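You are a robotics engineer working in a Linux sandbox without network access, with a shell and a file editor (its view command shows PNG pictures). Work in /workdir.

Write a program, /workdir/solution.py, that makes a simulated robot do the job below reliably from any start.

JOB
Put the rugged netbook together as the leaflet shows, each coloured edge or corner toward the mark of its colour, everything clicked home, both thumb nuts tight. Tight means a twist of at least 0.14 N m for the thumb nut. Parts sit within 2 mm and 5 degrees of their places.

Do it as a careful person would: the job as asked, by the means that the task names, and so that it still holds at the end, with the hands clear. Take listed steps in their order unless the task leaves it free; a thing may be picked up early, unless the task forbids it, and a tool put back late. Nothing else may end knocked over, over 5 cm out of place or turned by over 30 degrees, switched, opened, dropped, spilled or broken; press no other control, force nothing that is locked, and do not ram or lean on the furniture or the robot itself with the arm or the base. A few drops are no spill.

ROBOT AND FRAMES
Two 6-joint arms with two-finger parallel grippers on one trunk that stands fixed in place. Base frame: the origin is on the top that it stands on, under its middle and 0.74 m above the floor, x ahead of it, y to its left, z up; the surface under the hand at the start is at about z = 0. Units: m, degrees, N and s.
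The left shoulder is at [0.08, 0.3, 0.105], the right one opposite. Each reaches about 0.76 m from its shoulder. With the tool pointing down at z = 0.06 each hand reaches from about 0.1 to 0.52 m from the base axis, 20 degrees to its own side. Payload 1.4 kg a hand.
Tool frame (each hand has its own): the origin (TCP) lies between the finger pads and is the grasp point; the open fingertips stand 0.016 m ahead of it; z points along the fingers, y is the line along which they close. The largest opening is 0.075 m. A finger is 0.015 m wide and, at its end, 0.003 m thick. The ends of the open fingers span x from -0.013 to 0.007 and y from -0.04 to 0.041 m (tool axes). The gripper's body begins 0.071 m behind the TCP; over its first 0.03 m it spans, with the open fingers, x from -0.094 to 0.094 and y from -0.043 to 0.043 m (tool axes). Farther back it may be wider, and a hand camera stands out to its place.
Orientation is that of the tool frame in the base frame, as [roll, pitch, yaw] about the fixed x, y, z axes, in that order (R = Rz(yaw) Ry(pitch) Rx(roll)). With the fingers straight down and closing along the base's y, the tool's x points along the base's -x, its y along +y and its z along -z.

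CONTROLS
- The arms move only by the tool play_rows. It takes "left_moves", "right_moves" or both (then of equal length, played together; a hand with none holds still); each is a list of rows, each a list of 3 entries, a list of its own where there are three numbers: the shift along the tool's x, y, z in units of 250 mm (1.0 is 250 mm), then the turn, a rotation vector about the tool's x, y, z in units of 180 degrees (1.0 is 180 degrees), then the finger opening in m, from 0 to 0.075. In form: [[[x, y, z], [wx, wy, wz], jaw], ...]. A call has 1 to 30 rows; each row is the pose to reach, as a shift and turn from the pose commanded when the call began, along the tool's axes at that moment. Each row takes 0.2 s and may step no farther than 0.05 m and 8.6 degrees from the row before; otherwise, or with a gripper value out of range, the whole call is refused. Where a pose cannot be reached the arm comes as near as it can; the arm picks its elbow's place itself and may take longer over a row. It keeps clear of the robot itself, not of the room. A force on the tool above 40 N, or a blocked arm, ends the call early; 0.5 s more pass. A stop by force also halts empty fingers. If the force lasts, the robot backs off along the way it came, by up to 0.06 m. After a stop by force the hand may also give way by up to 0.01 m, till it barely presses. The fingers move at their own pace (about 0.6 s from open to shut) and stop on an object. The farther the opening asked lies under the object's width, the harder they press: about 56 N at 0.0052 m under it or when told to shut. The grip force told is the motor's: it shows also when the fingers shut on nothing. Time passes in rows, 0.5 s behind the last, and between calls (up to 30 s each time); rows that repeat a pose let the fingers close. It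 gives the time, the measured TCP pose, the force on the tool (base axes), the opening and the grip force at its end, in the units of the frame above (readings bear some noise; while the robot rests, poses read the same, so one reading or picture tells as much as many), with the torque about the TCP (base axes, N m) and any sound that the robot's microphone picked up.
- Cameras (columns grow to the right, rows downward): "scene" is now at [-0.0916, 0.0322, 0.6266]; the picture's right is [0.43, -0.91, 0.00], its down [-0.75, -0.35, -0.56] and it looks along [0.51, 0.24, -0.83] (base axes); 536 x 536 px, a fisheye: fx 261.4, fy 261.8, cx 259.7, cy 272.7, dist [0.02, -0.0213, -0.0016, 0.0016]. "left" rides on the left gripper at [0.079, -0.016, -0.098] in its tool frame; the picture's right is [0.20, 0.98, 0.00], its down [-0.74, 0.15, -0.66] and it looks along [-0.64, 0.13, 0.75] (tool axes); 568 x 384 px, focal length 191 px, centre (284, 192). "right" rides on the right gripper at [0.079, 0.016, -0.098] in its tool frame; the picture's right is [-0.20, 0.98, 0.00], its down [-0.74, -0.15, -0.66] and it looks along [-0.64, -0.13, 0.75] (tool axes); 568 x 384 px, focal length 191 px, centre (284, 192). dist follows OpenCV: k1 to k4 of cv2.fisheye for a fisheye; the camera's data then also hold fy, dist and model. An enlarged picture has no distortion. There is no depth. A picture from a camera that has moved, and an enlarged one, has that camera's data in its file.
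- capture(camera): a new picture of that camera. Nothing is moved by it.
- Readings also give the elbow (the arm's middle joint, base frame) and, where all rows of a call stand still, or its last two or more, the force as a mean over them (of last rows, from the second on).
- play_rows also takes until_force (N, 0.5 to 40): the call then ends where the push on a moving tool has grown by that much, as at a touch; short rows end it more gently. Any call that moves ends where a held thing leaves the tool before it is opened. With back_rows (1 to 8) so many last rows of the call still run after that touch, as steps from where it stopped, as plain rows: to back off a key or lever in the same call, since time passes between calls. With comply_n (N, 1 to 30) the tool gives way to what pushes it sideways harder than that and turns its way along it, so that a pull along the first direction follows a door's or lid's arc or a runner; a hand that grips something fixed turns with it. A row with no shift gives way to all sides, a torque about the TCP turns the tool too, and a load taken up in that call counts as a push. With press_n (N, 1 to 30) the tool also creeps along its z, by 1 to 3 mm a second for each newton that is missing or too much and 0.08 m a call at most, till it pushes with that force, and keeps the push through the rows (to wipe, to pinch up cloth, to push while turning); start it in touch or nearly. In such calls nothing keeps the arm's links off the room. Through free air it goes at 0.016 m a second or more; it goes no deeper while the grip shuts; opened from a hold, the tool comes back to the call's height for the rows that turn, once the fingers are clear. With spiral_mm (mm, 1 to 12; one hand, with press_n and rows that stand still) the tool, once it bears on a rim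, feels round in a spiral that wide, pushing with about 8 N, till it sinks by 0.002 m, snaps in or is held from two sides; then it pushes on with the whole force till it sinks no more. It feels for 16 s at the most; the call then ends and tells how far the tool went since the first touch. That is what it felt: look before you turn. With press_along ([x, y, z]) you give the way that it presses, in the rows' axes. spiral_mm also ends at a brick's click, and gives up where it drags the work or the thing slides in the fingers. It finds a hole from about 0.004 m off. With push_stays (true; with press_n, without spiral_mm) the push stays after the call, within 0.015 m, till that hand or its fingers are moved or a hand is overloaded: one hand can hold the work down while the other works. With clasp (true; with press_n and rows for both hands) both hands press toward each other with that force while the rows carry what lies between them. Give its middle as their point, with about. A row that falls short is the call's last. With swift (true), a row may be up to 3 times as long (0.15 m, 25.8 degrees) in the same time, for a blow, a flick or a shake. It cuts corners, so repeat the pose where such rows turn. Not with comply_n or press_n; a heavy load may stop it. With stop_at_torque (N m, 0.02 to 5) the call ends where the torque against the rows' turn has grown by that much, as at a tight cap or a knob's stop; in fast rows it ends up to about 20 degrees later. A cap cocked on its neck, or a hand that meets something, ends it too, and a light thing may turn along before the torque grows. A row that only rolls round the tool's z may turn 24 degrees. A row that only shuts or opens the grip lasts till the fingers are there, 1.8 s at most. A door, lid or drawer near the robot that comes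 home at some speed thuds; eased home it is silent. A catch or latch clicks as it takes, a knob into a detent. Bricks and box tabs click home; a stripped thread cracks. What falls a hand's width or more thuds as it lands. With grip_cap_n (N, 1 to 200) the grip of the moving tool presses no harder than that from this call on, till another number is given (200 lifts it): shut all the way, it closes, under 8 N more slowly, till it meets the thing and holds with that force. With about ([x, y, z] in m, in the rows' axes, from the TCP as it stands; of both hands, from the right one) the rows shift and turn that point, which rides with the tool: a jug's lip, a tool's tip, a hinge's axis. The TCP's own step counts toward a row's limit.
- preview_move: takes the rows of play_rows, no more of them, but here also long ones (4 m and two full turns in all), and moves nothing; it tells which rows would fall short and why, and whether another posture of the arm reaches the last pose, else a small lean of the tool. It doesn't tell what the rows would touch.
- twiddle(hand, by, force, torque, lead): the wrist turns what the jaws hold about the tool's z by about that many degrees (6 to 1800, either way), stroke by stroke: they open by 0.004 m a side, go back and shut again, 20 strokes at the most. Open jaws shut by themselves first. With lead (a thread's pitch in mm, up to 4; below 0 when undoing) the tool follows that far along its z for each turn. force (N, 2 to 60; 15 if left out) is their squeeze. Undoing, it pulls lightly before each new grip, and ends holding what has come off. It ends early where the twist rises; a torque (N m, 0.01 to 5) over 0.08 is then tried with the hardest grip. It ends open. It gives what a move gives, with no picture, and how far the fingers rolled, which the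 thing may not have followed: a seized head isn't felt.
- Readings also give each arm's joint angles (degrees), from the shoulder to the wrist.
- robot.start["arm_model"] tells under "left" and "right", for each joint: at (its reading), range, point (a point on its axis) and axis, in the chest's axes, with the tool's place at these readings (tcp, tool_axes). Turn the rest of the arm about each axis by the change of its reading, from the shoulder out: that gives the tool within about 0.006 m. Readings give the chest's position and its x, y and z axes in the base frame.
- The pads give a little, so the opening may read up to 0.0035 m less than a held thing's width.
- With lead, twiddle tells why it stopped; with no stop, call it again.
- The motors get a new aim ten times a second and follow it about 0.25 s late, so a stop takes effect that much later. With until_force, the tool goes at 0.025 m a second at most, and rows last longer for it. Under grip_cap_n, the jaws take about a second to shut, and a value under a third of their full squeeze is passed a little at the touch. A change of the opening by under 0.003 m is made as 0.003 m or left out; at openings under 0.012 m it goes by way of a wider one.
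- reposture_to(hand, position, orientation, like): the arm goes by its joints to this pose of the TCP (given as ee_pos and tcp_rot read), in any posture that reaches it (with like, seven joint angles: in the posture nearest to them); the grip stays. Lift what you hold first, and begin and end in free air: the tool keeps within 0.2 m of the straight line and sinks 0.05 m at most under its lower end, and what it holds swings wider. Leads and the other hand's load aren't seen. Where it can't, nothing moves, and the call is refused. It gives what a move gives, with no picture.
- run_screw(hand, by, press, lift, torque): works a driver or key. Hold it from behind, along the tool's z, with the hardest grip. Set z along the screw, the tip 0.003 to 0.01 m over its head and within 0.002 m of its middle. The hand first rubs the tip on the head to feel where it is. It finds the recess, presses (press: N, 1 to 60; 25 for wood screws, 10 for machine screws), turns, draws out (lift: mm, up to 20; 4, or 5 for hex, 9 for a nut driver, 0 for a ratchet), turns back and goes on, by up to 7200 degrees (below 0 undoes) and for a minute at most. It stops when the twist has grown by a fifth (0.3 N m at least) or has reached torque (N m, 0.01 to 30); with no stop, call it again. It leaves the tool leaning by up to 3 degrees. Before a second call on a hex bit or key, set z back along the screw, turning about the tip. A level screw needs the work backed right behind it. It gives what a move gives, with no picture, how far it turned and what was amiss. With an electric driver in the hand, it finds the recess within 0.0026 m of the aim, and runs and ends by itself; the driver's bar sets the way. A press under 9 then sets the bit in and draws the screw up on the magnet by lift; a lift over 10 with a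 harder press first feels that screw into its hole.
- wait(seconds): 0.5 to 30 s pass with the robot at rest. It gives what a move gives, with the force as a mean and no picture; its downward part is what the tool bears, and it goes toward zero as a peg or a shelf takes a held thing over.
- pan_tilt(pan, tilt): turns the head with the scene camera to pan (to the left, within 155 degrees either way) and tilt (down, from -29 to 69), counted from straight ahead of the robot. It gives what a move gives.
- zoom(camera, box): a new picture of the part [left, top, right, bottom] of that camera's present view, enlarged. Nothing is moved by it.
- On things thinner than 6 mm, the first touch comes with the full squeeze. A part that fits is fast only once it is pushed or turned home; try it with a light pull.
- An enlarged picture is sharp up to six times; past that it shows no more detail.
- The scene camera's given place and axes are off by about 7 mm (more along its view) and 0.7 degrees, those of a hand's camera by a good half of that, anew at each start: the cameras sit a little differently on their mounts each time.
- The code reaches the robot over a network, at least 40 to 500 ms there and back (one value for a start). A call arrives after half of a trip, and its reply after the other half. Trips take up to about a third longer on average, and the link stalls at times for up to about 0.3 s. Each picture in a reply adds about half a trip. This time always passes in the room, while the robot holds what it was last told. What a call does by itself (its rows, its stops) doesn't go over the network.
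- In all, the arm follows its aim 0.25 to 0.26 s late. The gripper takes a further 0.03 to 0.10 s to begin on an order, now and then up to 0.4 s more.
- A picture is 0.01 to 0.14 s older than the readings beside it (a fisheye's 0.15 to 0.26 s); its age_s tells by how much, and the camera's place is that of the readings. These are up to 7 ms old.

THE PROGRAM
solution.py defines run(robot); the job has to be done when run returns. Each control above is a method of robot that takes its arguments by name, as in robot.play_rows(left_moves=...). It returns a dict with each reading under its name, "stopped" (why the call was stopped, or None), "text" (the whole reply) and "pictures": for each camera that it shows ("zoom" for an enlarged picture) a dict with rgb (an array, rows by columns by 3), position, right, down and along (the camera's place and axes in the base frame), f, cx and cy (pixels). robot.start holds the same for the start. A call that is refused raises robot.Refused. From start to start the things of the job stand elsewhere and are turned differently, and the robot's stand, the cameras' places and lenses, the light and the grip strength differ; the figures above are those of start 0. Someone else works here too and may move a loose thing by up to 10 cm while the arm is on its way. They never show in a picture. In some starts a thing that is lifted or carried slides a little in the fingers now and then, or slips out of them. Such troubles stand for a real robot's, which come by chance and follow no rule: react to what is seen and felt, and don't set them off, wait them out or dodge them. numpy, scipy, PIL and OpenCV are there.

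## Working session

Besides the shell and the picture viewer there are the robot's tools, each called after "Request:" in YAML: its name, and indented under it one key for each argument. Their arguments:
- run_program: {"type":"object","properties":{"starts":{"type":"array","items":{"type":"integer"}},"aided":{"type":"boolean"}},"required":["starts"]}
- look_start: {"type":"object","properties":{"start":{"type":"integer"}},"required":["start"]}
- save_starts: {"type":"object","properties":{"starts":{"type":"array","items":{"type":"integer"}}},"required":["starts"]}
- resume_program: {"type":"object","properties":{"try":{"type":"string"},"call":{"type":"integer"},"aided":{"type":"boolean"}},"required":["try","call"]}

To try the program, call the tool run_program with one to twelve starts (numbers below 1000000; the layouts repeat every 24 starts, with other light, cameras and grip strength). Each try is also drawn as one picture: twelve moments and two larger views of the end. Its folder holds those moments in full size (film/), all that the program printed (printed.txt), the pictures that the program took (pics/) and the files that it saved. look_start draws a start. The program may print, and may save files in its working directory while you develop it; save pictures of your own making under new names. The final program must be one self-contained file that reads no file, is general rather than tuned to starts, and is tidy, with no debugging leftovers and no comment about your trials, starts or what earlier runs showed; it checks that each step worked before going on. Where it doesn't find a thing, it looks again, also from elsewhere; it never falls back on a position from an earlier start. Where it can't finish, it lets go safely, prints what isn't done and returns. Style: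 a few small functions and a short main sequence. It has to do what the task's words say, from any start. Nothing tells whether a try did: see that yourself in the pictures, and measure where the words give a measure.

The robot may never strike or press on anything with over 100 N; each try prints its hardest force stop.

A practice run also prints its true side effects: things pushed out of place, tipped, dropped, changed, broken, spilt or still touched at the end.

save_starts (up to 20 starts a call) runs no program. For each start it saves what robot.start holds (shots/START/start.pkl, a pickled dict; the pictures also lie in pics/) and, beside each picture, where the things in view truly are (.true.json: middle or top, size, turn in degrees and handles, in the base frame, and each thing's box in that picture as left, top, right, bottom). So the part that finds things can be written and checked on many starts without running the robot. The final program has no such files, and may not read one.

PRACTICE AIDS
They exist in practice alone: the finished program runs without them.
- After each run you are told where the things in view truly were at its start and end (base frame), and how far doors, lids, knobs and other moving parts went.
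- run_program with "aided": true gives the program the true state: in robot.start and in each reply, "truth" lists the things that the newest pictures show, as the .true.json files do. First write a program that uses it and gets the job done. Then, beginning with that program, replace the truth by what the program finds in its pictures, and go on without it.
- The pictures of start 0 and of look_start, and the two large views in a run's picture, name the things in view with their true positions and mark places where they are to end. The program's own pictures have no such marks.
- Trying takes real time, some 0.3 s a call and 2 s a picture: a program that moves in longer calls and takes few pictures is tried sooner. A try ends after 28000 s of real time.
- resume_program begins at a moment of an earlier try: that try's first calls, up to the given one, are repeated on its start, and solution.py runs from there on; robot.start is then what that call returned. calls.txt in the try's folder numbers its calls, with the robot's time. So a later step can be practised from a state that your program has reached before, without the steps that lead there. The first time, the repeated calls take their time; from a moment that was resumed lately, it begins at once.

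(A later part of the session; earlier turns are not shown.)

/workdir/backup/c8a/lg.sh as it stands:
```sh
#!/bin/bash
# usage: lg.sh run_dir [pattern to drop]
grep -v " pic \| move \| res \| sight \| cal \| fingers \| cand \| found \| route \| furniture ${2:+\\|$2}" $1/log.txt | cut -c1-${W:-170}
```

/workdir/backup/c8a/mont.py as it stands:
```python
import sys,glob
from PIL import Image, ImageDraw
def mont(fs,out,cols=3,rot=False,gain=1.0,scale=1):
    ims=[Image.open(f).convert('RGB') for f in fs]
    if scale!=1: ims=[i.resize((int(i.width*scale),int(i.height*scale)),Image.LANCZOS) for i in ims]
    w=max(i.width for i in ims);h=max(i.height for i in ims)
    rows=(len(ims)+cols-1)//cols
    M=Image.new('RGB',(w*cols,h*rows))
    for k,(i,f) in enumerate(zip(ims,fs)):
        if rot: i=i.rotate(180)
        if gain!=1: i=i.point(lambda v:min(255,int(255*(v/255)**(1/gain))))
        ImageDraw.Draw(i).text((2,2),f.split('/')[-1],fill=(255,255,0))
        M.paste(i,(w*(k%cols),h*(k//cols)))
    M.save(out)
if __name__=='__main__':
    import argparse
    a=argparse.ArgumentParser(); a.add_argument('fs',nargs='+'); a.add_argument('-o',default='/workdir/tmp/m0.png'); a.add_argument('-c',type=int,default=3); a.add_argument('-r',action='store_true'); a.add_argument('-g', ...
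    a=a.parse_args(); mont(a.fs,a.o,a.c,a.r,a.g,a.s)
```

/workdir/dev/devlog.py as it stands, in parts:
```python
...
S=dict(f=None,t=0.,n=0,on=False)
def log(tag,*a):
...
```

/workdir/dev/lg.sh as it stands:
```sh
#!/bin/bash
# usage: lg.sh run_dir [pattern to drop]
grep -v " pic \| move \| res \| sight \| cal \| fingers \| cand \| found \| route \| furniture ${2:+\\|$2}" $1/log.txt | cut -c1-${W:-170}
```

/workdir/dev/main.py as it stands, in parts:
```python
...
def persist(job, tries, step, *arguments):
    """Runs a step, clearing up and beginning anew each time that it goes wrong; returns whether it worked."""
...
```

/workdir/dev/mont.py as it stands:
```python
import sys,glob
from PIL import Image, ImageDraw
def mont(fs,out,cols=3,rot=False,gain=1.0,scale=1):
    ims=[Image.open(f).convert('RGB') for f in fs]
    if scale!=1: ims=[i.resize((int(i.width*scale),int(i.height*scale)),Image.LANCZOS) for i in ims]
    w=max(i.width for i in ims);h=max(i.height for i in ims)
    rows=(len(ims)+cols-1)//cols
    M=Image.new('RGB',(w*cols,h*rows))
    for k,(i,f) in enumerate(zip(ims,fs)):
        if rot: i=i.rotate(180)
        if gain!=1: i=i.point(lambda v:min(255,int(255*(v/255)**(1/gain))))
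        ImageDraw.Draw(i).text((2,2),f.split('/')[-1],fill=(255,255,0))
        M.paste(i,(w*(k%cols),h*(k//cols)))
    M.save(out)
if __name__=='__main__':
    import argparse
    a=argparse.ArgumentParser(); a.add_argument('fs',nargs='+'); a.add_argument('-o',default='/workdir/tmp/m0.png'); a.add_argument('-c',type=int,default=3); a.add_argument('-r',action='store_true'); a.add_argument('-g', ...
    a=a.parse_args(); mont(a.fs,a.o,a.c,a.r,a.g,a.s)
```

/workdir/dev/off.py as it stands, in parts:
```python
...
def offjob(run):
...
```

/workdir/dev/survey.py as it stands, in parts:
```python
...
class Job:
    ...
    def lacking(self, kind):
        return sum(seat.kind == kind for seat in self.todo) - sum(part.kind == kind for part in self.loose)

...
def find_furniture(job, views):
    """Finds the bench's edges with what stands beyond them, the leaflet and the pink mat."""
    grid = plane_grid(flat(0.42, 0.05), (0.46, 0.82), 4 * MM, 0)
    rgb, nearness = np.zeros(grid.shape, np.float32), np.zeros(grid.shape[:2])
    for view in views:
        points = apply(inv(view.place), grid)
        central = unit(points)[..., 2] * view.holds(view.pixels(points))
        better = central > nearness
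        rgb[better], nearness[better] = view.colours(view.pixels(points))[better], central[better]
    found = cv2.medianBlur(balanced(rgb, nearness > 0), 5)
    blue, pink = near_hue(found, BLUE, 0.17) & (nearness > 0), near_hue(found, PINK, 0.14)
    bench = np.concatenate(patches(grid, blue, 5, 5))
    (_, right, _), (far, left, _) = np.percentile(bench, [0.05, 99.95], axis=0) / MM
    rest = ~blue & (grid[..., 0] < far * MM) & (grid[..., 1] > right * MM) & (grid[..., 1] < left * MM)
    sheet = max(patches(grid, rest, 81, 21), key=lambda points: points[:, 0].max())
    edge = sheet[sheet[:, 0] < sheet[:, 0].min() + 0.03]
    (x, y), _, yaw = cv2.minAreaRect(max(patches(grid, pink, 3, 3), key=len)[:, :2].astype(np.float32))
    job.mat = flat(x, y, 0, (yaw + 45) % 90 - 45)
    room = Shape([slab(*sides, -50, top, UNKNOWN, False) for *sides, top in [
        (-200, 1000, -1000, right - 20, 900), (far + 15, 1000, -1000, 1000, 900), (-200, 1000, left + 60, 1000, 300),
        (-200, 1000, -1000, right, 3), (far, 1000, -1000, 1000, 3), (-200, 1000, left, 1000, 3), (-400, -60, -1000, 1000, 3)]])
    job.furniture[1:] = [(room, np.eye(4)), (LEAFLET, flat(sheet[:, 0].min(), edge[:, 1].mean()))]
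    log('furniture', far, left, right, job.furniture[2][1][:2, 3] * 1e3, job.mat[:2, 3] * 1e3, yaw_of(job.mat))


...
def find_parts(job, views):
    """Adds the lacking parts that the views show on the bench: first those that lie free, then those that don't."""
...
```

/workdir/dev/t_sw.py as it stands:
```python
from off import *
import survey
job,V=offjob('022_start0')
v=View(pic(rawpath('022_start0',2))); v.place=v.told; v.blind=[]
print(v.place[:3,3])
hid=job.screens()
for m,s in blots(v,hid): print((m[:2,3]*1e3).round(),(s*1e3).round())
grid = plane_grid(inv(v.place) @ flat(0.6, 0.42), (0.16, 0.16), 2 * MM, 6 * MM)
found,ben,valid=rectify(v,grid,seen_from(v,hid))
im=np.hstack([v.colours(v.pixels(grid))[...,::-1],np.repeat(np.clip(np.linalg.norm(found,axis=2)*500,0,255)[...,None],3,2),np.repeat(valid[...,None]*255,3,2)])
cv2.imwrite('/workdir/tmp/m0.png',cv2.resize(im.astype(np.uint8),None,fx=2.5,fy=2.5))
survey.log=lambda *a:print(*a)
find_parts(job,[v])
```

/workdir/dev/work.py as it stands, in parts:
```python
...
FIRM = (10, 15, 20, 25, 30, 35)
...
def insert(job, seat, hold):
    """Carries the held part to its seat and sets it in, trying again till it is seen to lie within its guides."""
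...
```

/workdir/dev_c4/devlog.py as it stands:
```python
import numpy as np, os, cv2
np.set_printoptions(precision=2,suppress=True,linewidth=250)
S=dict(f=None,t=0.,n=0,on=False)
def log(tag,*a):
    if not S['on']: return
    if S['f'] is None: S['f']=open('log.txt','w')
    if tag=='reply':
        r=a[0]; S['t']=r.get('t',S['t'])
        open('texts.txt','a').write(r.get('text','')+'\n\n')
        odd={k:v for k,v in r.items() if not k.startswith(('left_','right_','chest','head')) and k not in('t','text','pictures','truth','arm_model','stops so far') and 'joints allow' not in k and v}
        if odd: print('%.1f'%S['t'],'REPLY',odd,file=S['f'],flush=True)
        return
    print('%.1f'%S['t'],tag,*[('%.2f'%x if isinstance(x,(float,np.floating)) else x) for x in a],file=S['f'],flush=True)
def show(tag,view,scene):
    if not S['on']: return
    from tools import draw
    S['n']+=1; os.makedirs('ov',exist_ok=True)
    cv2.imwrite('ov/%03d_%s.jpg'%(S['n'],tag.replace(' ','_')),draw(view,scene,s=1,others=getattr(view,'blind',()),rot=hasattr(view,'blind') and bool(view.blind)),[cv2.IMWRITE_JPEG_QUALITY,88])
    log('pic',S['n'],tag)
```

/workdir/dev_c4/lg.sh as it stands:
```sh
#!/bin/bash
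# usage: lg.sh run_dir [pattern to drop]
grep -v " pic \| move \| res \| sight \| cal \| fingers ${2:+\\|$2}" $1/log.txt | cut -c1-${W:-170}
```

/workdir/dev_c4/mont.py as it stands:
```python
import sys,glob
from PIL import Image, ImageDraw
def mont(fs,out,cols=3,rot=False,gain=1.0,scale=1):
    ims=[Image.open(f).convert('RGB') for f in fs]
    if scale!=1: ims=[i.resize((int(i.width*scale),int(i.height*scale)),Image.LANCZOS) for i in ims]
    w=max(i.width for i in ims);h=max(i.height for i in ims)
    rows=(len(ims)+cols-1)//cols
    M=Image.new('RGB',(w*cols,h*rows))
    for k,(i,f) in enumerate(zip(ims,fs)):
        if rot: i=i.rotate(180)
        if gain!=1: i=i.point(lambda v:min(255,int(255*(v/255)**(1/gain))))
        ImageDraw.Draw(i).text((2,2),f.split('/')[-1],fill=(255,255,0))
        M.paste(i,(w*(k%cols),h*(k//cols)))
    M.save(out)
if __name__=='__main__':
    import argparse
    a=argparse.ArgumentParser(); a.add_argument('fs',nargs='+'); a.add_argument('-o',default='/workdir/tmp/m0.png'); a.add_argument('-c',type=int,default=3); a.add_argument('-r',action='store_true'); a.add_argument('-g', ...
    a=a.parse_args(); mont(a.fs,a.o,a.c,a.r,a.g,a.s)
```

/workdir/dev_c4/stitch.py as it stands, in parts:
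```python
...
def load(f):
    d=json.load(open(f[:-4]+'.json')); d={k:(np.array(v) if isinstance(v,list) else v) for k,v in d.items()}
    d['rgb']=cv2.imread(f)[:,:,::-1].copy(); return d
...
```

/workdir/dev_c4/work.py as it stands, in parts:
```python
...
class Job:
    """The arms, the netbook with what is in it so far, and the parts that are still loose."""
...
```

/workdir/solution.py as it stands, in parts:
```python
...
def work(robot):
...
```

View /workdir/tmp/m0.png

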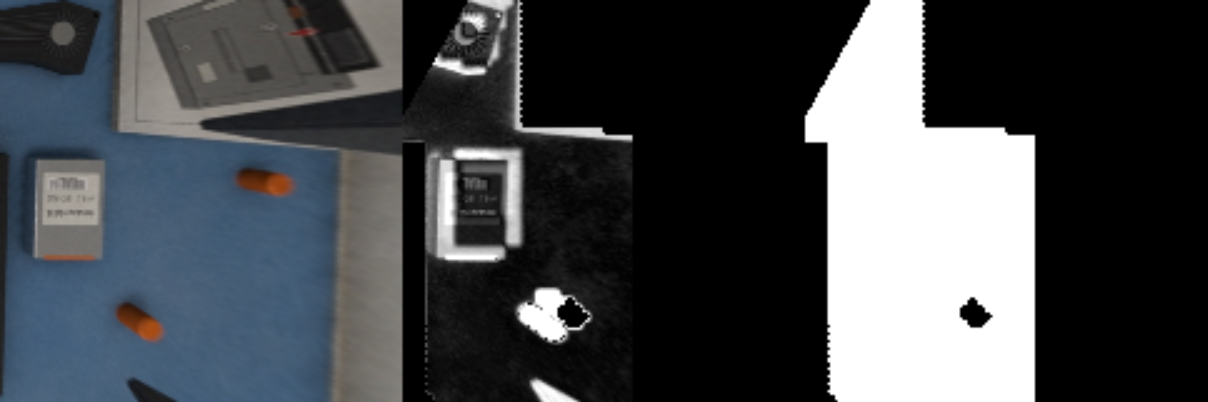

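```bash
cd /workdir/dev && sed -i 's/room = Shape(\[slab(\*sides, -50, top/room = Shape([slab(*sides, -2, top/' survey.py && python t_sw.py | tail -12 && cat > t_reg.py <<'E'
from off import *
import survey
for run in sys.argv[1:]:
    job,V=offjob(run); old=job.loose; job.loose=[]; t=time.time(); R=[]
    for v in V: v.blind=[]
    survey.log=lambda tag,*a: R.append((a[0],a[1])) if tag=='found' else None
    find_parts(job,V)
    d=[min([np.linalg.norm(p.place[:3,3]-q.place[:3,3])*1e3 for q in old if q.kind==p.kind] or [99]) for p in job.loose]
    print(run,'lacking',[k for k in SHAPES if job.lacking(k)],'maxdiff %.1f'%max(d),'lowest',[(k,round(r,2)) for k,r in sorted(R,key=lambda x:x[1])[:3]],'%.0fs'%(time.time()-t))
E
python t_reg.py 022_start0 022_start1 022_start8 022_start18
```

```text
[502. 292.] [45. 71.]
[533. 305.] [ 12. 122.]
cand foot 0.09000106900930405 0.8181818181818182 [482.27 287.6 ] 0.03444921057026009
cand foot 0.8335936665534973 0.8695652173913043 [550.21 516.01] 0.02226331024422613
cand foot 0.30625420808792114 0.5714285714285714 [384.08 434.91] 0.03809363183677589
cand foot 0.930524468421936 1.0 [650.08 404.34] -0.0233200822899298
cand foot 0.40734854340553284 0.4074074074074074 [481.68 456.07] -0.005089200860338697
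cand foot 0.9302608370780945 1.0 [650.01 404.39] -0.04883377653687558
cand foot 0.09000106900930405 0.8181818181818182 [482.27 287.6 ] 0.03444921057026009
cand foot 0.19781869649887085 0.39285714285714285 [491.77 310.44] 0.2520987036313664
cand foot 0.2610015571117401 0.6551724137931034 [596.85 360.61] -0.09177897787615094
found foot 1.430524468421936 [650.08 404.34   0.  ] -0.0233200822899298
022_start0 lacking ['foot'] maxdiff 9.6 lowest [('cover', np.float64(1.19)), ('memory', np.float64(1.31)), ('memory', np.float64(1.32))] 32s
022_start1 lacking ['cover'] maxdiff 0.1 lowest [('inlet', np.float64(1.26)), ('memory', np.float64(1.29)), ('processor', np.float64(1.3))] 43s
022_start8 lacking [] maxdiff 0.7 lowest [('inlet', np.float64(1.15)), ('processor', np.float64(1.28)), ('memory', np.float64(1.31))] 53s
022_start18 lacking [] maxdiff 0.0 lowest [('inlet', np.float64(1.17)), ('foot', np.float64(1.19)), ('foot', np.float64(1.28))] 32s
```

```bash
cd /workdir && python - <<'E'
import pickle,numpy as np
d=pickle.load(open('tmp/nets.pkl','rb'))
print(type(d))
for k,v in (d.items() if isinstance(d,dict) else enumerate(d)): print(k,np.round(v[:2,3]*1e3) if hasattr(v,'shape') and v.shape==(4,4) else v,end='; ')
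E
cat > dev/exp9.py <<'E'
import sys; sys.path.insert(0,'/workdir/dev')
import main,work
from main import *
import devlog,os
def run(robot):
    devlog.S['on']=True
    st=int(os.getcwd().split('start')[-1]); job=Job(robot)
    main.sweep=lambda job:None
    if not persist(job,1,prepare): return
    log('PREPARED',[(k,job.lacking(k)) for k in SHAPES if job.lacking(k)])
    main.sweep=sweep
    keep=work.push
    def push2(arm,hand,rise,forces): keep(arm,hand,rise,FIRM if job.todo[0].kind=='fan' else forces)
    work.push=push2
    for k in {18:[0,10,15],1:[12,13,15],6:[15,10,16],8:[0,1,2,3]}[st]:
        log('DONE',SEATS[k].kind,persist(job,3,fill,SEATS[k]))
        if any(s is SEATS[k] for s in job.todo): persist(job,1,let_go); job.loose=[p for p in job.loose if not p.seated]
    persist(job,1,let_go); log('END')
E
cp dev/exp9.py solution.py
```

```text
<class 'dict'>
0 [280. 140.]; 1 [245. 195.]; 2 [240. 210.]; 3 [290. 145.]; 4 [315.  50.]; 5 [295. 160.]; 6 [290.   0.]; 7 [240. 200.]; 8 [295. 155.]; 9 [245. 200.]; 10 [295. 150.]; 11 [300. 145.]; 12 [250. 205.]; 13 [255. 185.]; 14 [295. 150.]; 15 [285.  55.]; 16 [295. 145.]; 17 [240. 190.]; 18 [290. 150.]; 19 [240. 190.]; 
```

Request:
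run_program:
  starts: [18,1,6,8]
  aided: true

```text
start 18: the program ran to its end; ended at 528 s after 219 calls; force stops 0; side effects: none; picture: runs/023_start18/film.png
truly, at the start (base frame, m): processor middle [0.232, -0.052, 0.014], turned -3.0 degrees; copper heat sink middle [0.492, -0.225, 0.003], turned -138.0 degrees; slim disk middle [0.475, 0.11, 0.005], turned -12.0 degrees; speaker middle [0.463, -0.049, 0.006], turned -119.0 degrees; speaker middle [0.487, 0.329, 0.006], turned 179.0 degrees; service cover middle [0.21, 0.517, 0.006], turned 76.0 degrees; spring clip middle [0.236, -0.237, 0.014], turned -34.0 degrees; blue memory board middle [0.298, -0.076, 0.014], turned -93.0 degrees; blue memory board middle [0.292, -0.181, 0.014], turned -93.0 degrees; wireless card middle [0.228, -0.122, 0.014], turned -93.0 degrees; coin cell middle [0.225, -0.182, 0.014], turned -93.0 degrees; thumb nut middle [0.318, -0.317, 0.005], turned 77.0 degrees; thumb nut middle [0.226, -0.327, 0.005], turned -11.0 degrees; netbook battery middle [0.411, 0.432, 0.01], turned -91.0 degrees; rubber foot middle [0.451, 0.292, 0.007], turned -58.0 degrees; rubber foot middle [0.359, 0.571, 0.007], turned 113.0 degrees
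truly, at the end (base frame, m): processor middle [0.232, -0.052, 0.014], turned -3.0 degrees; blower fan middle [0.308, 0.228, 0.029], turned -90.0 degrees; copper heat sink middle [0.492, -0.225, 0.003], turned -138.0 degrees; slim disk middle [0.475, 0.11, 0.005], turned -12.0 degrees; speaker middle [0.463, -0.049, 0.006], turned -119.0 degrees; speaker middle [0.487, 0.329, 0.006], turned 179.0 degrees; service cover middle [0.21, 0.517, 0.006], turned 76.0 degrees; spring clip middle [0.236, -0.237, 0.014], turned -34.0 degrees; blue memory board middle [0.298, -0.076, 0.014], turned -93.0 degrees; blue memory board middle [0.292, -0.181, 0.014], turned -93.0 degrees; wireless card middle [0.228, -0.122, 0.014], turned -93.0 degrees; coin cell middle [0.225, -0.182, 0.014], turned -93.0 degrees; thumb nut middle [0.226, -0.327, 0.005], turned -11.0 degrees; netbook battery middle [0.396, 0.15, 0.03], turned -90.0 degrees; rubber foot middle [0.359, 0.571, 0.007], turned 113.0 degrees; rubber foot middle [0.515, 0.433, 0.007], turned -80.0 degrees

start 1: the program ran to its end; ended at 701 s after 300 calls; force stops 0; side effects: none; picture: runs/023_start1/film.png
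truly, at the start (base frame, m): processor middle [0.231, -0.007, 0.014], turned -2.0 degrees; blower fan middle [0.438, 0.353, 0.006], turned -165.0 degrees; copper heat sink middle [0.461, -0.166, 0.005], turned -173.0 degrees; slim disk middle [0.445, 0.236, 0.005], turned -1.0 degrees; charging inlet middle [0.415, 0.134, 0.006], turned 32.0 degrees; speaker middle [0.494, -0.053, 0.006], turned -147.0 degrees; speaker middle [0.439, 0.075, 0.006], turned 102.0 degrees; service cover middle [0.096, 0.549, 0.006], turned -132.0 degrees; spring clip middle [0.24, -0.193, 0.014], turned -32.0 degrees; blue memory board middle [0.297, -0.03, 0.014], turned -92.0 degrees; blue memory board middle [0.294, -0.135, 0.014], turned -92.0 degrees; wireless card middle [0.229, -0.077, 0.014], turned -92.0 degrees; coin cell middle [0.227, -0.137, 0.014], turned -92.0 degrees; thumb nut middle [0.215, -0.322, 0.005], turned -86.0 degrees; thumb nut middle [0.299, -0.301, 0.005], turned 121.0 degrees; netbook battery middle [0.384, 0.547, 0.01], turned -90.0 degrees
truly, at the end (base frame, m): processor middle [0.231, -0.007, 0.014], turned -2.0 degrees; blower fan middle [0.438, 0.353, 0.006], turned -165.0 degrees; copper heat sink middle [0.461, -0.166, 0.005], turned -173.0 degrees; slim disk middle [0.445, 0.236, 0.005], turned -1.0 degrees; charging inlet middle [0.415, 0.134, 0.006], turned 32.0 degrees; speaker middle [0.494, -0.053, 0.006], turned -147.0 degrees; speaker middle [0.439, 0.075, 0.006], turned 102.0 degrees; service cover middle [0.24, 0.201, 0.044], turned -90.0 degrees; spring clip middle [0.24, -0.193, 0.014], turned -32.0 degrees; blue memory board middle [0.297, -0.03, 0.014], turned -92.0 degrees; blue memory board middle [0.294, -0.135, 0.014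], turned -92.0 degrees; wireless card middle [0.229, -0.077, 0.014], turned -92.0 degrees; coin cell middle [0.227, -0.137, 0.014], turned -92.0 degrees; thumb nut middle [0.215, -0.322, 0.005], turned -86.0 degrees; thumb nut middle [0.299, -0.302, 0.005], turned 115.0 degrees; netbook battery middle [0.348, 0.2, 0.03], turned -90.0 degrees
the netbook isn't seen where it stood
the netbook isn't seen where it stood
the netbook isn't seen where it stood

start 6: the program ran to its end; ended at 560 s after 244 calls; force stops 0; side effects: none; picture: runs/023_start6/film.png
truly, at the start (base frame, m): processor middle [0.239, -0.215, 0.014], turned 0.0 degrees; blower fan middle [0.489, 0.157, 0.006], turned -81.0 degrees; copper heat sink middle [0.412, -0.337, 0.011], turned 102.0 degrees; slim disk middle [0.474, 0.012, 0.005], turned -168.0 degrees; charging inlet middle [0.475, -0.102, 0.006], turned 46.0 degrees; speaker middle [0.502, -0.292, 0.006], turned 42.0 degrees; speaker middle [0.289, -0.475, 0.006], turned 141.0 degrees; service cover middle [0.242, 0.397, 0.006], turned -91.0 degrees; spring clip middle [0.254, -0.4, 0.014], turned -30.0 degrees; blue memory board middle [0.306, -0.235, 0.014], turned -90.0 degrees; blue memory board middle [0.306, -0.34, 0.014], turned -90.0 degrees; wireless card middle [0.239, -0.285, 0.014], turned -90.0 degrees; thumb nut middle [0.612, -0.34, 0.005], turned -28.0 degrees; thumb nut middle [0.493, -0.189, 0.005], turned -3.0 degrees; netbook battery middle [0.45, 0.308, 0.01], turned 89.0 degrees; rubber foot middle [0.534, 0.306, 0.007], turned -117.0 degrees
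truly, at the end (base frame, m): processor middle [0.239, -0.215, 0.014], turned 0.0 degrees; blower fan middle [0.469, 0.203, 0.006], turned -87.0 degrees; copper heat sink middle [0.412, -0.337, 0.011], turned 102.0 degrees; slim disk middle [0.474, 0.012, 0.005], turned -168.0 degrees; speaker middle [0.502, -0.292, 0.006], turned 42.0 degrees; speaker middle [0.289, -0.475, 0.006], turned 141.0 degrees; service cover middle [0.242, 0.397, 0.006], turned -91.0 degrees; spring clip middle [0.254, -0.4, 0.014], turned -30.0 degrees; blue memory board middle [0.306, -0.235, 0.014], turned -90.0 degrees; blue memory board middle [0.306, -0.34, 0.014], turned -90.0 degrees; wireless card middle [0.239, -0.285, 0.014], turned -90.0 degrees; coin cell middle [0.239, -0.345, 0.014], turned -90.0 degrees; netbook battery middle [0.396, 0.0, 0.03], turned -90.0 degrees; rubber foot middle [0.534, 0.306, 0.007], turned -117.0 degrees; rubber foot middle [0.222, 0.137, 0.045], turned -172.0 degrees; rubber foot middle [0.159, 0.206, 0.009], turned -131.0 degrees
the foot isn't seen where it was put

start 8: the program ran to its end; ended at 935 s after 458 calls; force stops 0; side effects: none; picture: runs/023_start8/film.png
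truly, at the start (base frame, m): processor middle [0.214, -0.066, 0.014], turned -6.0 degrees; blower fan middle [0.484, 0.28, 0.006], turned -77.0 degrees; copper heat sink middle [0.363, -0.122, 0.008], turned 106.0 degrees; slim disk middle [0.481, 0.175, 0.005], turned 2.0 degrees; speaker middle [0.517, 0.071, 0.006], turned 85.0 degrees; speaker middle [0.465, 0.031, 0.006], turned -61.0 degrees; service cover middle [0.216, 0.498, 0.006], turned 174.0 degrees; spring clip middle [0.209, -0.252, 0.014], turned -36.0 degrees; blue memory board middle [0.279, -0.093, 0.014], turned -96.0 degrees; blue memory board middle [0.268, -0.198, 0.014], turned -96.0 degrees; wireless card middle [0.207, -0.136, 0.014], turned -96.0 degrees; coin cell middle [0.2, -0.195, 0.014], turned -96.0 degrees; thumb nut middle [0.6, -0.26, 0.005], turned 16.0 degrees; thumb nut middle [0.319, -0.334, 0.005], turned -107.0 degrees; netbook battery middle [0.435, 0.45, 0.01], turned -94.0 degrees; rubber foot middle [0.31, 0.345, 0.007], turned 93.0 degrees
truly, at the end (base frame, m): blower fan middle [0.308, 0.228, 0.029], turned -90.0 degrees; copper heat sink middle [0.318, 0.203, 0.029], turned -90.0 degrees; slim disk middle [0.481, 0.175, 0.005], turned 2.0 degrees; speaker middle [0.517, 0.071, 0.006], turned 85.0 degrees; speaker middle [0.465, 0.031, 0.006], turned -61.0 degrees; service cover middle [0.216, 0.498, 0.006], turned 174.0 degrees; spring clip middle [0.188, 0.021, 0.002], turned 70.0 degrees; blue memory board middle [0.28, -0.096, 0.014], turned -88.0 degrees; blue memory board middle [0.267, -0.198, 0.014], turned -96.0 degrees; wireless card middle [0.207, -0.136, 0.014], turned -96.0 degrees; coin cell middle [0.2, -0.195, 0.014], turned -96.0 degrees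; thumb nut middle [0.319, -0.334, 0.005], turned -107.0 degrees; netbook battery middle [0.435, 0.45, 0.01], turned -94.0 degrees
the left arm was stopped: stopped in row 22 (left hand): the held thing left the tool; the commanded pose is now the measured one
the clip doesn't go into its seat
the clip gets no nearer to its seat
the clip gets no nearer to its seat
```

```bash
cd /workdir; F=" align \| search \| direct \| TW \| sweep \|^TRUTH\| misfit "; W=140 dev/lg.sh runs/023_start1 "$F" | awk '/===== nut/{p=1} p' | head -40; echo; W=140 dev/lg.sh runs/023_start6 "$F\| register " | awk '/===== battery/{p=1} p' | grep -v "regauge" | head -80
```

```text
334/465 ===== nut right 19.60 strain 2.46 3.94 lean 15.00
355/482 locate nut 0.96 [-2.79 -1.36 -2.98  0.02  0.06 -0.  ] [ 297.45 -300.1    -2.98]
355 TRUE nut [ 299. -301.    5.] 121.0 tilt 0 [0.0, 0.009] mine [ 297.5 -300.1   -3. ]
372/494 gripped [0.01 0.74 1.63 0.36 0.5  0.32] 17.90 19.60 52.40
385/513 register 0.81 [-1.86  5.26  3.75  0.23  0.29 -0.17]
385/514 regauge 0.70 [ 1.32 -0.06  0.98  0.01  0.91  0.  ]
385 TRUE nut [303. 165.  72.] -116.0 tilt 2 [0.067, 0.076] mine [296.1 167.9  65.5]
394/529 register 0.43 [-0.84 -1.74  0.44  0.03 -0.    0.02]
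394/529 MISHAP the netbook isn't seen where it stood
420/567 laid [-3.05  4.58 -1.01  2.26  2.56  0.95]
433/585 netbook [0.49 0.56 0.   0.   0.   0.03]
433/587 ===== nut right 19.60 strain 2.48 4.25 lean 15.00
448/596 locate nut 0.86 [-3.51  2.96 -0.72 -0.01 -0.04  0.  ] [ 296.21 -300.22   -3.7 ]
448 TRUE nut [ 299. -301.    5.] 123.0 tilt 0 [0.0, 0.009] mine [ 296.2 -300.2   -3.7]
464/610 gripped [0.42 1.09 2.58 0.13 0.13 0.2 ] 18.20 19.60 52.00
477/626 register 0.82 [-1.79  5.27  4.26  0.21  0.38 -0.18]
477/626 regauge 0.73 [-0.9   0.1   1.32 -0.02 -0.65  0.  ]
477 TRUE nut [301. 164.  68.] -103.0 tilt 2 [0.063, 0.073] mine [294.  166.5  61.5]
484/635 register 0.43 [-0.21 -0.02 -0.12  0.01 -0.04 -0.12]
484/635 MISHAP the netbook isn't seen where it stood
510/666 laid [-2.24  1.94 -0.46  1.59  2.55  0.72]
523/682 netbook [0.49 0.53 0.   0.   0.   0.02]
523/684 ===== nut right 19.60 strain 3.48 4.22 lean 15.00
537/694 locate nut 0.88 [ 3.29 -2.94 -0.1   0.01  0.04 -0.  ] [ 297.38 -300.22   -3.79]
537 TRUE nut [ 300. -302.    5.] 120.0 tilt 0 [0.0, 0.009] mine [ 297.4 -300.2   -3.8]
554/706 gripped [ 0.26  0.68  2.5   0.18 -0.08 -0.03] 17.90 19.60 52.00
566/724 register 0.80 [-1.74  5.07  3.57  0.21  0.28 -0.16]
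566/724 regauge 0.71 [ 0.67 -0.1   1.07  0.02  0.72  0.  ]
566 TRUE nut [303. 165.  71.] -106.0 tilt 1 [0.067, 0.076] mine [296.2 167.   64.9]
574/735 register 0.43 [-0.71 -0.51  0.42  0.02 -0.03 -0.06]
574/735 MISHAP the netbook isn't seen where it stood
574/735 DONE nut False
601/773 laid [-3.1   3.57 -1.07  1.59  2.55  0.68]
614/784 ===== battery left 47.40 strain 1.47 2.76 lean 0.00
622/791 locate battery 0.86 [-1.52  2.89  1.39  0.13  0.04 -0.75] [377.93 550.65   1.38]
622 TRUE battery [384. 547.  10.] -90.0 tilt 0 [0.0, 0.02] mine [377.9 550.6   1.4]
634/801 gripped [ 0.94  1.1  -0.05  0.02  0.09  0.23] 47.60 47.40 52.30
645/815 register 0.87 [ 3.04  1.32 -0.3  -0.25 -0.13 -0.42]
645/816 regauge 0.94 [-0.54 -0.13  0.39  0.07  0.16 -0.05]
645 TRUE battery [350. 208.  74.] -90.0 tilt 5 [0.055, 0.093] mine [343.5 212.4  65. ]

133/235 ===== battery left 47.40 strain 1.51 2.31 lean 5.00
184/271 askew 0.62 0.98 [ 1.83  2.81 -2.54  0.83 -0.28 -1.96]
184/271 locate battery 0.98 [ 7.71  2.81 -2.54  0.83 -0.28 -1.96] [434.88 319.18  -2.54]
184 TRUE battery [450. 308.  10.] 89.0 tilt 0 [0.0, 0.02] mine [434.9 319.2  -2.5]
187/274 locate battery 1.00 [ 1.98  0.53  0.04  0.1  -0.13  0.21] [434.35 321.15  -2.48]
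187 TRUE battery [450. 308.  10.] 89.0 tilt 0 [0.0, 0.02] mine [434.3 321.2  -2.5]
200/286 gripped [-1.27 -0.52  1.89 -0.31  0.02 -0.28] 47.60 47.40 51.10
216 TRUE battery [407.   1.  73.] -89.0 tilt 2 [0.059, 0.086] mine [402.1  14.3  61.4]
221 TRUE battery [398.   5.  60.] -90.0 tilt 4 [0.044, 0.077] mine [393.1  18.1  49.2]
224/316 tipped [-4.19  3.5  -3.97  0.02  3.92  0.14] [1.46, -1.47, -0.61]
226/318 tipped [3.61 7.64 2.93 0.67 3.87 0.28] [-5.49, 8.6, -5.06]
228/320 tipped [ 1.86  1.9  -6.05 -0.28  0.99  0.16] [6.05, -6.83, -1.05]
230/322 tipped [ 3.94 -0.84 -6.56  0.35  0.12 -0.04] [7.55, -6.86, -0.64]
239/333 touch 10.50 depth 12.80
242/336 sunk 3.92
243/338 pressed 6.00 [-5.02, 4.61, 1.01] False [390.8   10.62  39.63]
244/340 eased -2.54
244 TRUE battery [396.   0.  36.] -90.0 tilt 1 [0.025, 0.046] mine [391.   12.3  24.1]
244/341 SEATED 0 0.86 -1.10 12.80
249/346 push left 4.53 25.74
249/348 inspect battery 0.95 [ 0.71 -0.12 -1.32  0.05  0.4  -0.08]
249 TRUE battery [396.   0.  36.] -90.0 tilt 1 [0.025, 0.046] mine [391.   12.4  24.2]
249/348 CHECK battery 0.77 3.92 0.41 True
258/356 pressed 10.00 [-2.74, 2.31, 10.32] False [389.65  10.82  42.49]
260.1 REPLY {'heard': 'snap'}
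260/358 pressed 15.00 [-1.43, 1.0, 15.39] True [389.3   11.29  37.44]
261/360 PUSHED 3.88 [ 0.45  0.19  0.92  0.37  0.31 -0.16] True
265/364 DONE battery True
265/364 ===== inlet right 13.60 strain 2.09 2.90 lean 0.00
285/382 locate inlet 0.95 [10.28  2.44 -4.95  0.43  0.15  0.09] [471.97 -83.3   -4.95]
285 TRUE inlet [ 475. -102.    6.] 46.0 tilt 0 [0.0, 0.012] mine [472.  -83.3  -5. ]
288/385 locate inlet 0.96 [ 0.    1.31 -0.1   0.07  0.33  0.16] [470.99 -82.43  -5.04]
288 TRUE inlet [ 475. -102.    6.] 46.0 tilt 0 [0.0, 0.012] mine [471.  -82.4  -5. ]
300/395 gripped [-0.72 -0.84  0.52  0.08  0.04 -0.06] 12.90 13.60 51.30
313 TRUE inlet [351. -94.  54.] -90.0 tilt 1 [0.048, 0.061] mine [350.1 -82.5  48. ]
319 TRUE inlet [354. -92.  39.] -90.0 tilt 2 [0.033, 0.045] mine [353.1 -80.6  32.9]
330/434 touch 2.16 depth 4.70
331/436 sunk 1.32
331 TRUE inlet [354. -92.  31.] -90.0 tilt 3 [0.025, 0.038] mine [352.9 -80.4  25.3]
331/437 SEATED 0 0.47 1.83 4.70
336/442 push right 2.65 33.22
336/443 inspect inlet 0.98 [-0.17 -0.03  0.31  1.21  0.54 -0.24]
336 TRUE inlet [354. -92.  29.] -91.0 tilt 0 [0.023, 0.035] mine [352.5 -80.4  23.8]
336/443 CHECK inlet 0.19 0.40 1.33 True
345/451 pressed 10.00 [-0.67, -0.71, 10.87] False [353.57 -81.99  35.  ]
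347/454 pressed 15.00 [-2.88, -1.98, 15.77] False [353.86 -81.8   34.49]
348/456 pressed 20.00 [-2.64, -1.6, 21.13] False [353.97 -81.92  33.98]
350/457 pressed 25.00 [-3.06, -1.75, 26.29] False [354.04 -81.84  33.25]
351/459 pressed 30.00 [-2.8, -1.31, 29.6] False [352.93 -83.17  28.91]
353/461 pressed 33.37 [-3.43, -1.6, 33.98] False [352.17 -83.05  28.16]
354/463 PUSHED 0.61 [ 0.13 -0.65  0.55  0.25  0.23  0.1 ] False
358/468 inspect inlet 0.99 [-0.08  0.06  0.18 -0.   -0.22 -0.32]
358 TRUE inlet [354. -92.  29.] -91.0 tilt 0 [0.023, 0.035] mine [352.6 -80.3  24. ]
358/468 CHECK inlet 0.30 0.57 1.25 True
358/468 DONE inlet True
358/471 ===== foot left 18.00 strain 1.53 1.87 lean 0.00
376/486 locate foot 0.97 [-2.81 -4.16 -0.53  0.07 -0.02 -0.  ] [268.57 208.91  -0.53]
376 TRUE foot [283. 200.   7.] -110.0 tilt 0 [0.0, 0.013] mine [268.6 208.9  -0.5]
386/493 gripped [-0.38 -0.42  0.52 -0.05 -0.25  0.08] 14.00 18.00 51.40
393 TRUE foot [534. 306.   7.] -117.0 tilt 0 [0.0, 0.013] mine [212.1 139.6  62. ]
397 TRUE foot [534. 306.   7.] -117.0 tilt 0 [0.0, 0.013] mine [212.4 141.2  45.3]
411/532 touch 1.06 depth 3.10
411 TRUE foot [534. 306.   7.] -117.0 tilt 0 [0.0, 0.013] mine [210.7 144.2  41.5]
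411/534 SEATED 0 1.69 2.67 3.10
414 TRUE foot [534. 306.   7.] -117.0 tilt 0 [0.0, 0.013] mine [209.2 145.7  52.3]
418 TRUE foot [534. 306.   7.] -117.0 tilt 0 [0.0, 0.013] mine [211.5 142.9  50. ]
431/566 touch 1.92 depth 3.10
433/568 pressed 6.00 [-1.18, 0.77, 6.6] False [209.15 143.84  45.64]
434/571 eased 2.79
434 TRUE foot [534. 306.   7.] -117.0 tilt 0 [0.0, 0.013] mine [210.6 143.6  42. ]
434/572 SEATED 1 1.08 3.18 3.10
438/576 push left 1.50 52.14
438/579 askew 0.05 0.07 [ 0.07 -1.28  3.    0.69 -0.31  0.  ]
438/579 inspect foot 0.05 [ 1.06  0.5   0.27 -0.06  0.13 -0.  ]
438 TRUE foot [534. 306.   7.] -117.0 tilt 0 [0.0, 0.013] mine [212.  142.2  39.1]
438/579 MISHAP the foot isn't seen where it was put
449/594 netbook [ 0.18  0.2   0.    0.    0.   -0.  ]
467/611 askew 0.50 0.56 [ 0.2   1.61  2.23  4.02  4.28 -0.01]
467/612 rummage foot 0 0.60 0.88 0.50 [144.27 205.88   3.04] -0.00 0.38
467/615 askew 0.54 0.51 [-0.32  0.18  2.62 -3.19  1.93 -0.01]
```

```bash
cd /workdir && F=" align \| search \| direct \| TW \| sweep \|^TRUTH\| misfit "; W=140 dev/lg.sh runs/023_start6 "$F\| TRUE " | awk '/RUMMAGED/{p=1} p' | head -20; grep " N \| head \| fingers " runs/023_start6/log.txt | cut -c1-130;  grep " pic " runs/023_start6/log.txt | tail -16 | tr '\n' ';'; echo; grep " register \| regauge " runs/023_start6/log.txt | tail -22 | head -16 | cut -c1-100; ls runs/023_start1/ov | tail -16 | tr '\n' ' '
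```

```text
467/623 RUMMAGED foot 1.11 [152.64 211.64  12.49] -0.01 0.72
467/626 ===== foot left 18.00 strain 1.64 1.87 lean 0.00
491/642 locate foot 1.00 [ 3.86  6.25 -2.4   0.03  0.08  0.  ] [500.35 266.23  -2.4 ]
502/651 gripped [ 0.7  -0.59 -1.4  -0.29 -0.1  -0.02] 14.40 18.00 51.00
512/666 register 0.87 [-1.48 -0.32 -0.05 -0.11  0.15  0.01]
512/666 regauge 0.71 [-0.83 -0.02  0.74  0.01  1.94  0.  ]
522/681 register 0.93 [-0.41 -0.57 -0.24  0.05  0.08 -0.02]
522/681 regauge 0.62 [ 0.33  0.01 -0.21  0.   -0.41 -0.  ]
532/696 touch -0.22 depth 3.10
532/698 register 0.91 [-0.54 -1.25 -0.99 -0.1   0.14 -0.06]
532/698 regauge 0.89 [ 0.04 -0.03 -0.39  0.01 -0.67  0.  ]
532/698 SEATED 0 0.82 -0.02 3.10
536/702 push left 1.49 52.40
536/703 register 0.94 [ 0.19  0.33  1.62 -0.01  0.03 -0.03]
536/703 inspect foot 0.95 [-0.36 -0.11  0.45 -0.09  0.16 -0.  ]
536/703 CHECK foot 0.37 0.95 0.19 True
544/710 pressed 10.00 [-1.44, 1.82, 9.94] False [210.56 142.61  50.52]
545/712 pressed 15.00 [-0.46, 0.57, 15.28] False [210.36 142.85  50.06]
546.8 REPLY {'heard': 'snap'}
547/714 pressed 20.00 [-0.5, -0.61, 19.6] True [210.23 142.54  48.88]
0/4 fingers 0.78 [-75.17 -18.93 110.21]
0/8 fingers 0.99 [-86.23  17.48 118.65]
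133/153 N [283.2    8.53  23.5 ] -87.56 [-16.8   -3.23   0.     0.     0.     3.49]
133/153 head [11.23  7.05 -6.03  0.64 -2.17 -2.78]
336/443 pic 12 inspect;358/468 pic 13 inspect;376/486 pic 14 locate;393/506 pic 15 held;397/512 pic 16 held;411/534 pic 17 held;414/539 pic 18 held;418/546 pic 19 held;434/572 pic 20 held;438/579 pic 21 inspect;467/623 pic 22 rummage;491/642 pic 23 locate;512/666 pic 24 held;522/682 pic 25 held;532/698 pic 26 held;536/703 pic 27 inspect;
393/506 register 0.87 [-1.57 -0.68 -0.12 -0.08  0.24 -0.03]
393/506 regauge 0.94 [ 0.95  0.02  0.87 -0.01 -2.    0.  ]
397/512 register 0.93 [-0.04 -0.6  -0.06  0.06  0.01 -0.04]
397/512 regauge 0.53 [-0.22 -0.01 -0.17  0.    0.09  0.  ]
397/512 regauge 0.74 [ 0.64 -0.04 -2.77  0.03  2.24 -0.  ]
411/534 register 0.90 [ 0.34 -0.83 -0.79 -0.04  0.06 -0.14]
411/534 regauge 0.81 [-0.2   0.14  0.62 -0.01 -0.56 -0.  ]
414/539 register 0.82 [-0.94  1.14  1.13 -0.12 -0.02  0.16]
414/539 regauge 0.90 [ 0.5   0.01 -0.02 -0.01 -1.6  -0.  ]
418/546 register 0.94 [ 0.61 -0.2  -0.36  0.12  0.   -0.05]
418/546 regauge 0.70 [-0.6   0.16  0.52 -0.01  0.54  0.  ]
434/572 register 0.91 [ 0.   -0.19 -0.17  0.02  0.02  0.02]
434/572 regauge 0.91 [ 0.01  0.05 -0.07 -0.    0.13  0.  ]
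438/577 register 0.96 [-0.07 -0.42  0.76 -0.09 -0.   -0.06]
467/607 register 0.92 [-2.04  0.71 -0.45 -0.7  -0.05 -0.14]
512/666 register 0.87 [-1.48 -0.32 -0.05 -0.11  0.15  0.01]
006_inspect.jpg 007_inspect.jpg 008_locate.jpg 009_held.jpg 010_noreg.jpg 011_locate.jpg 012_held.jpg 013_noreg.jpg 014_locate.jpg 015_held.jpg 016_noreg.jpg 017_locate.jpg 018_held.jpg 019_held.jpg 020_held.jpg 021_inspect.jpg 
```

```bash
cd /workdir && python dev/mont.py runs/023_start6/ov/01[5-9]_held.jpg runs/023_start6/ov/02[0-2]_*.jpg runs/023_start1/ov/010_noreg.jpg -s 0.9 && echo ok
```

```text
ok
```

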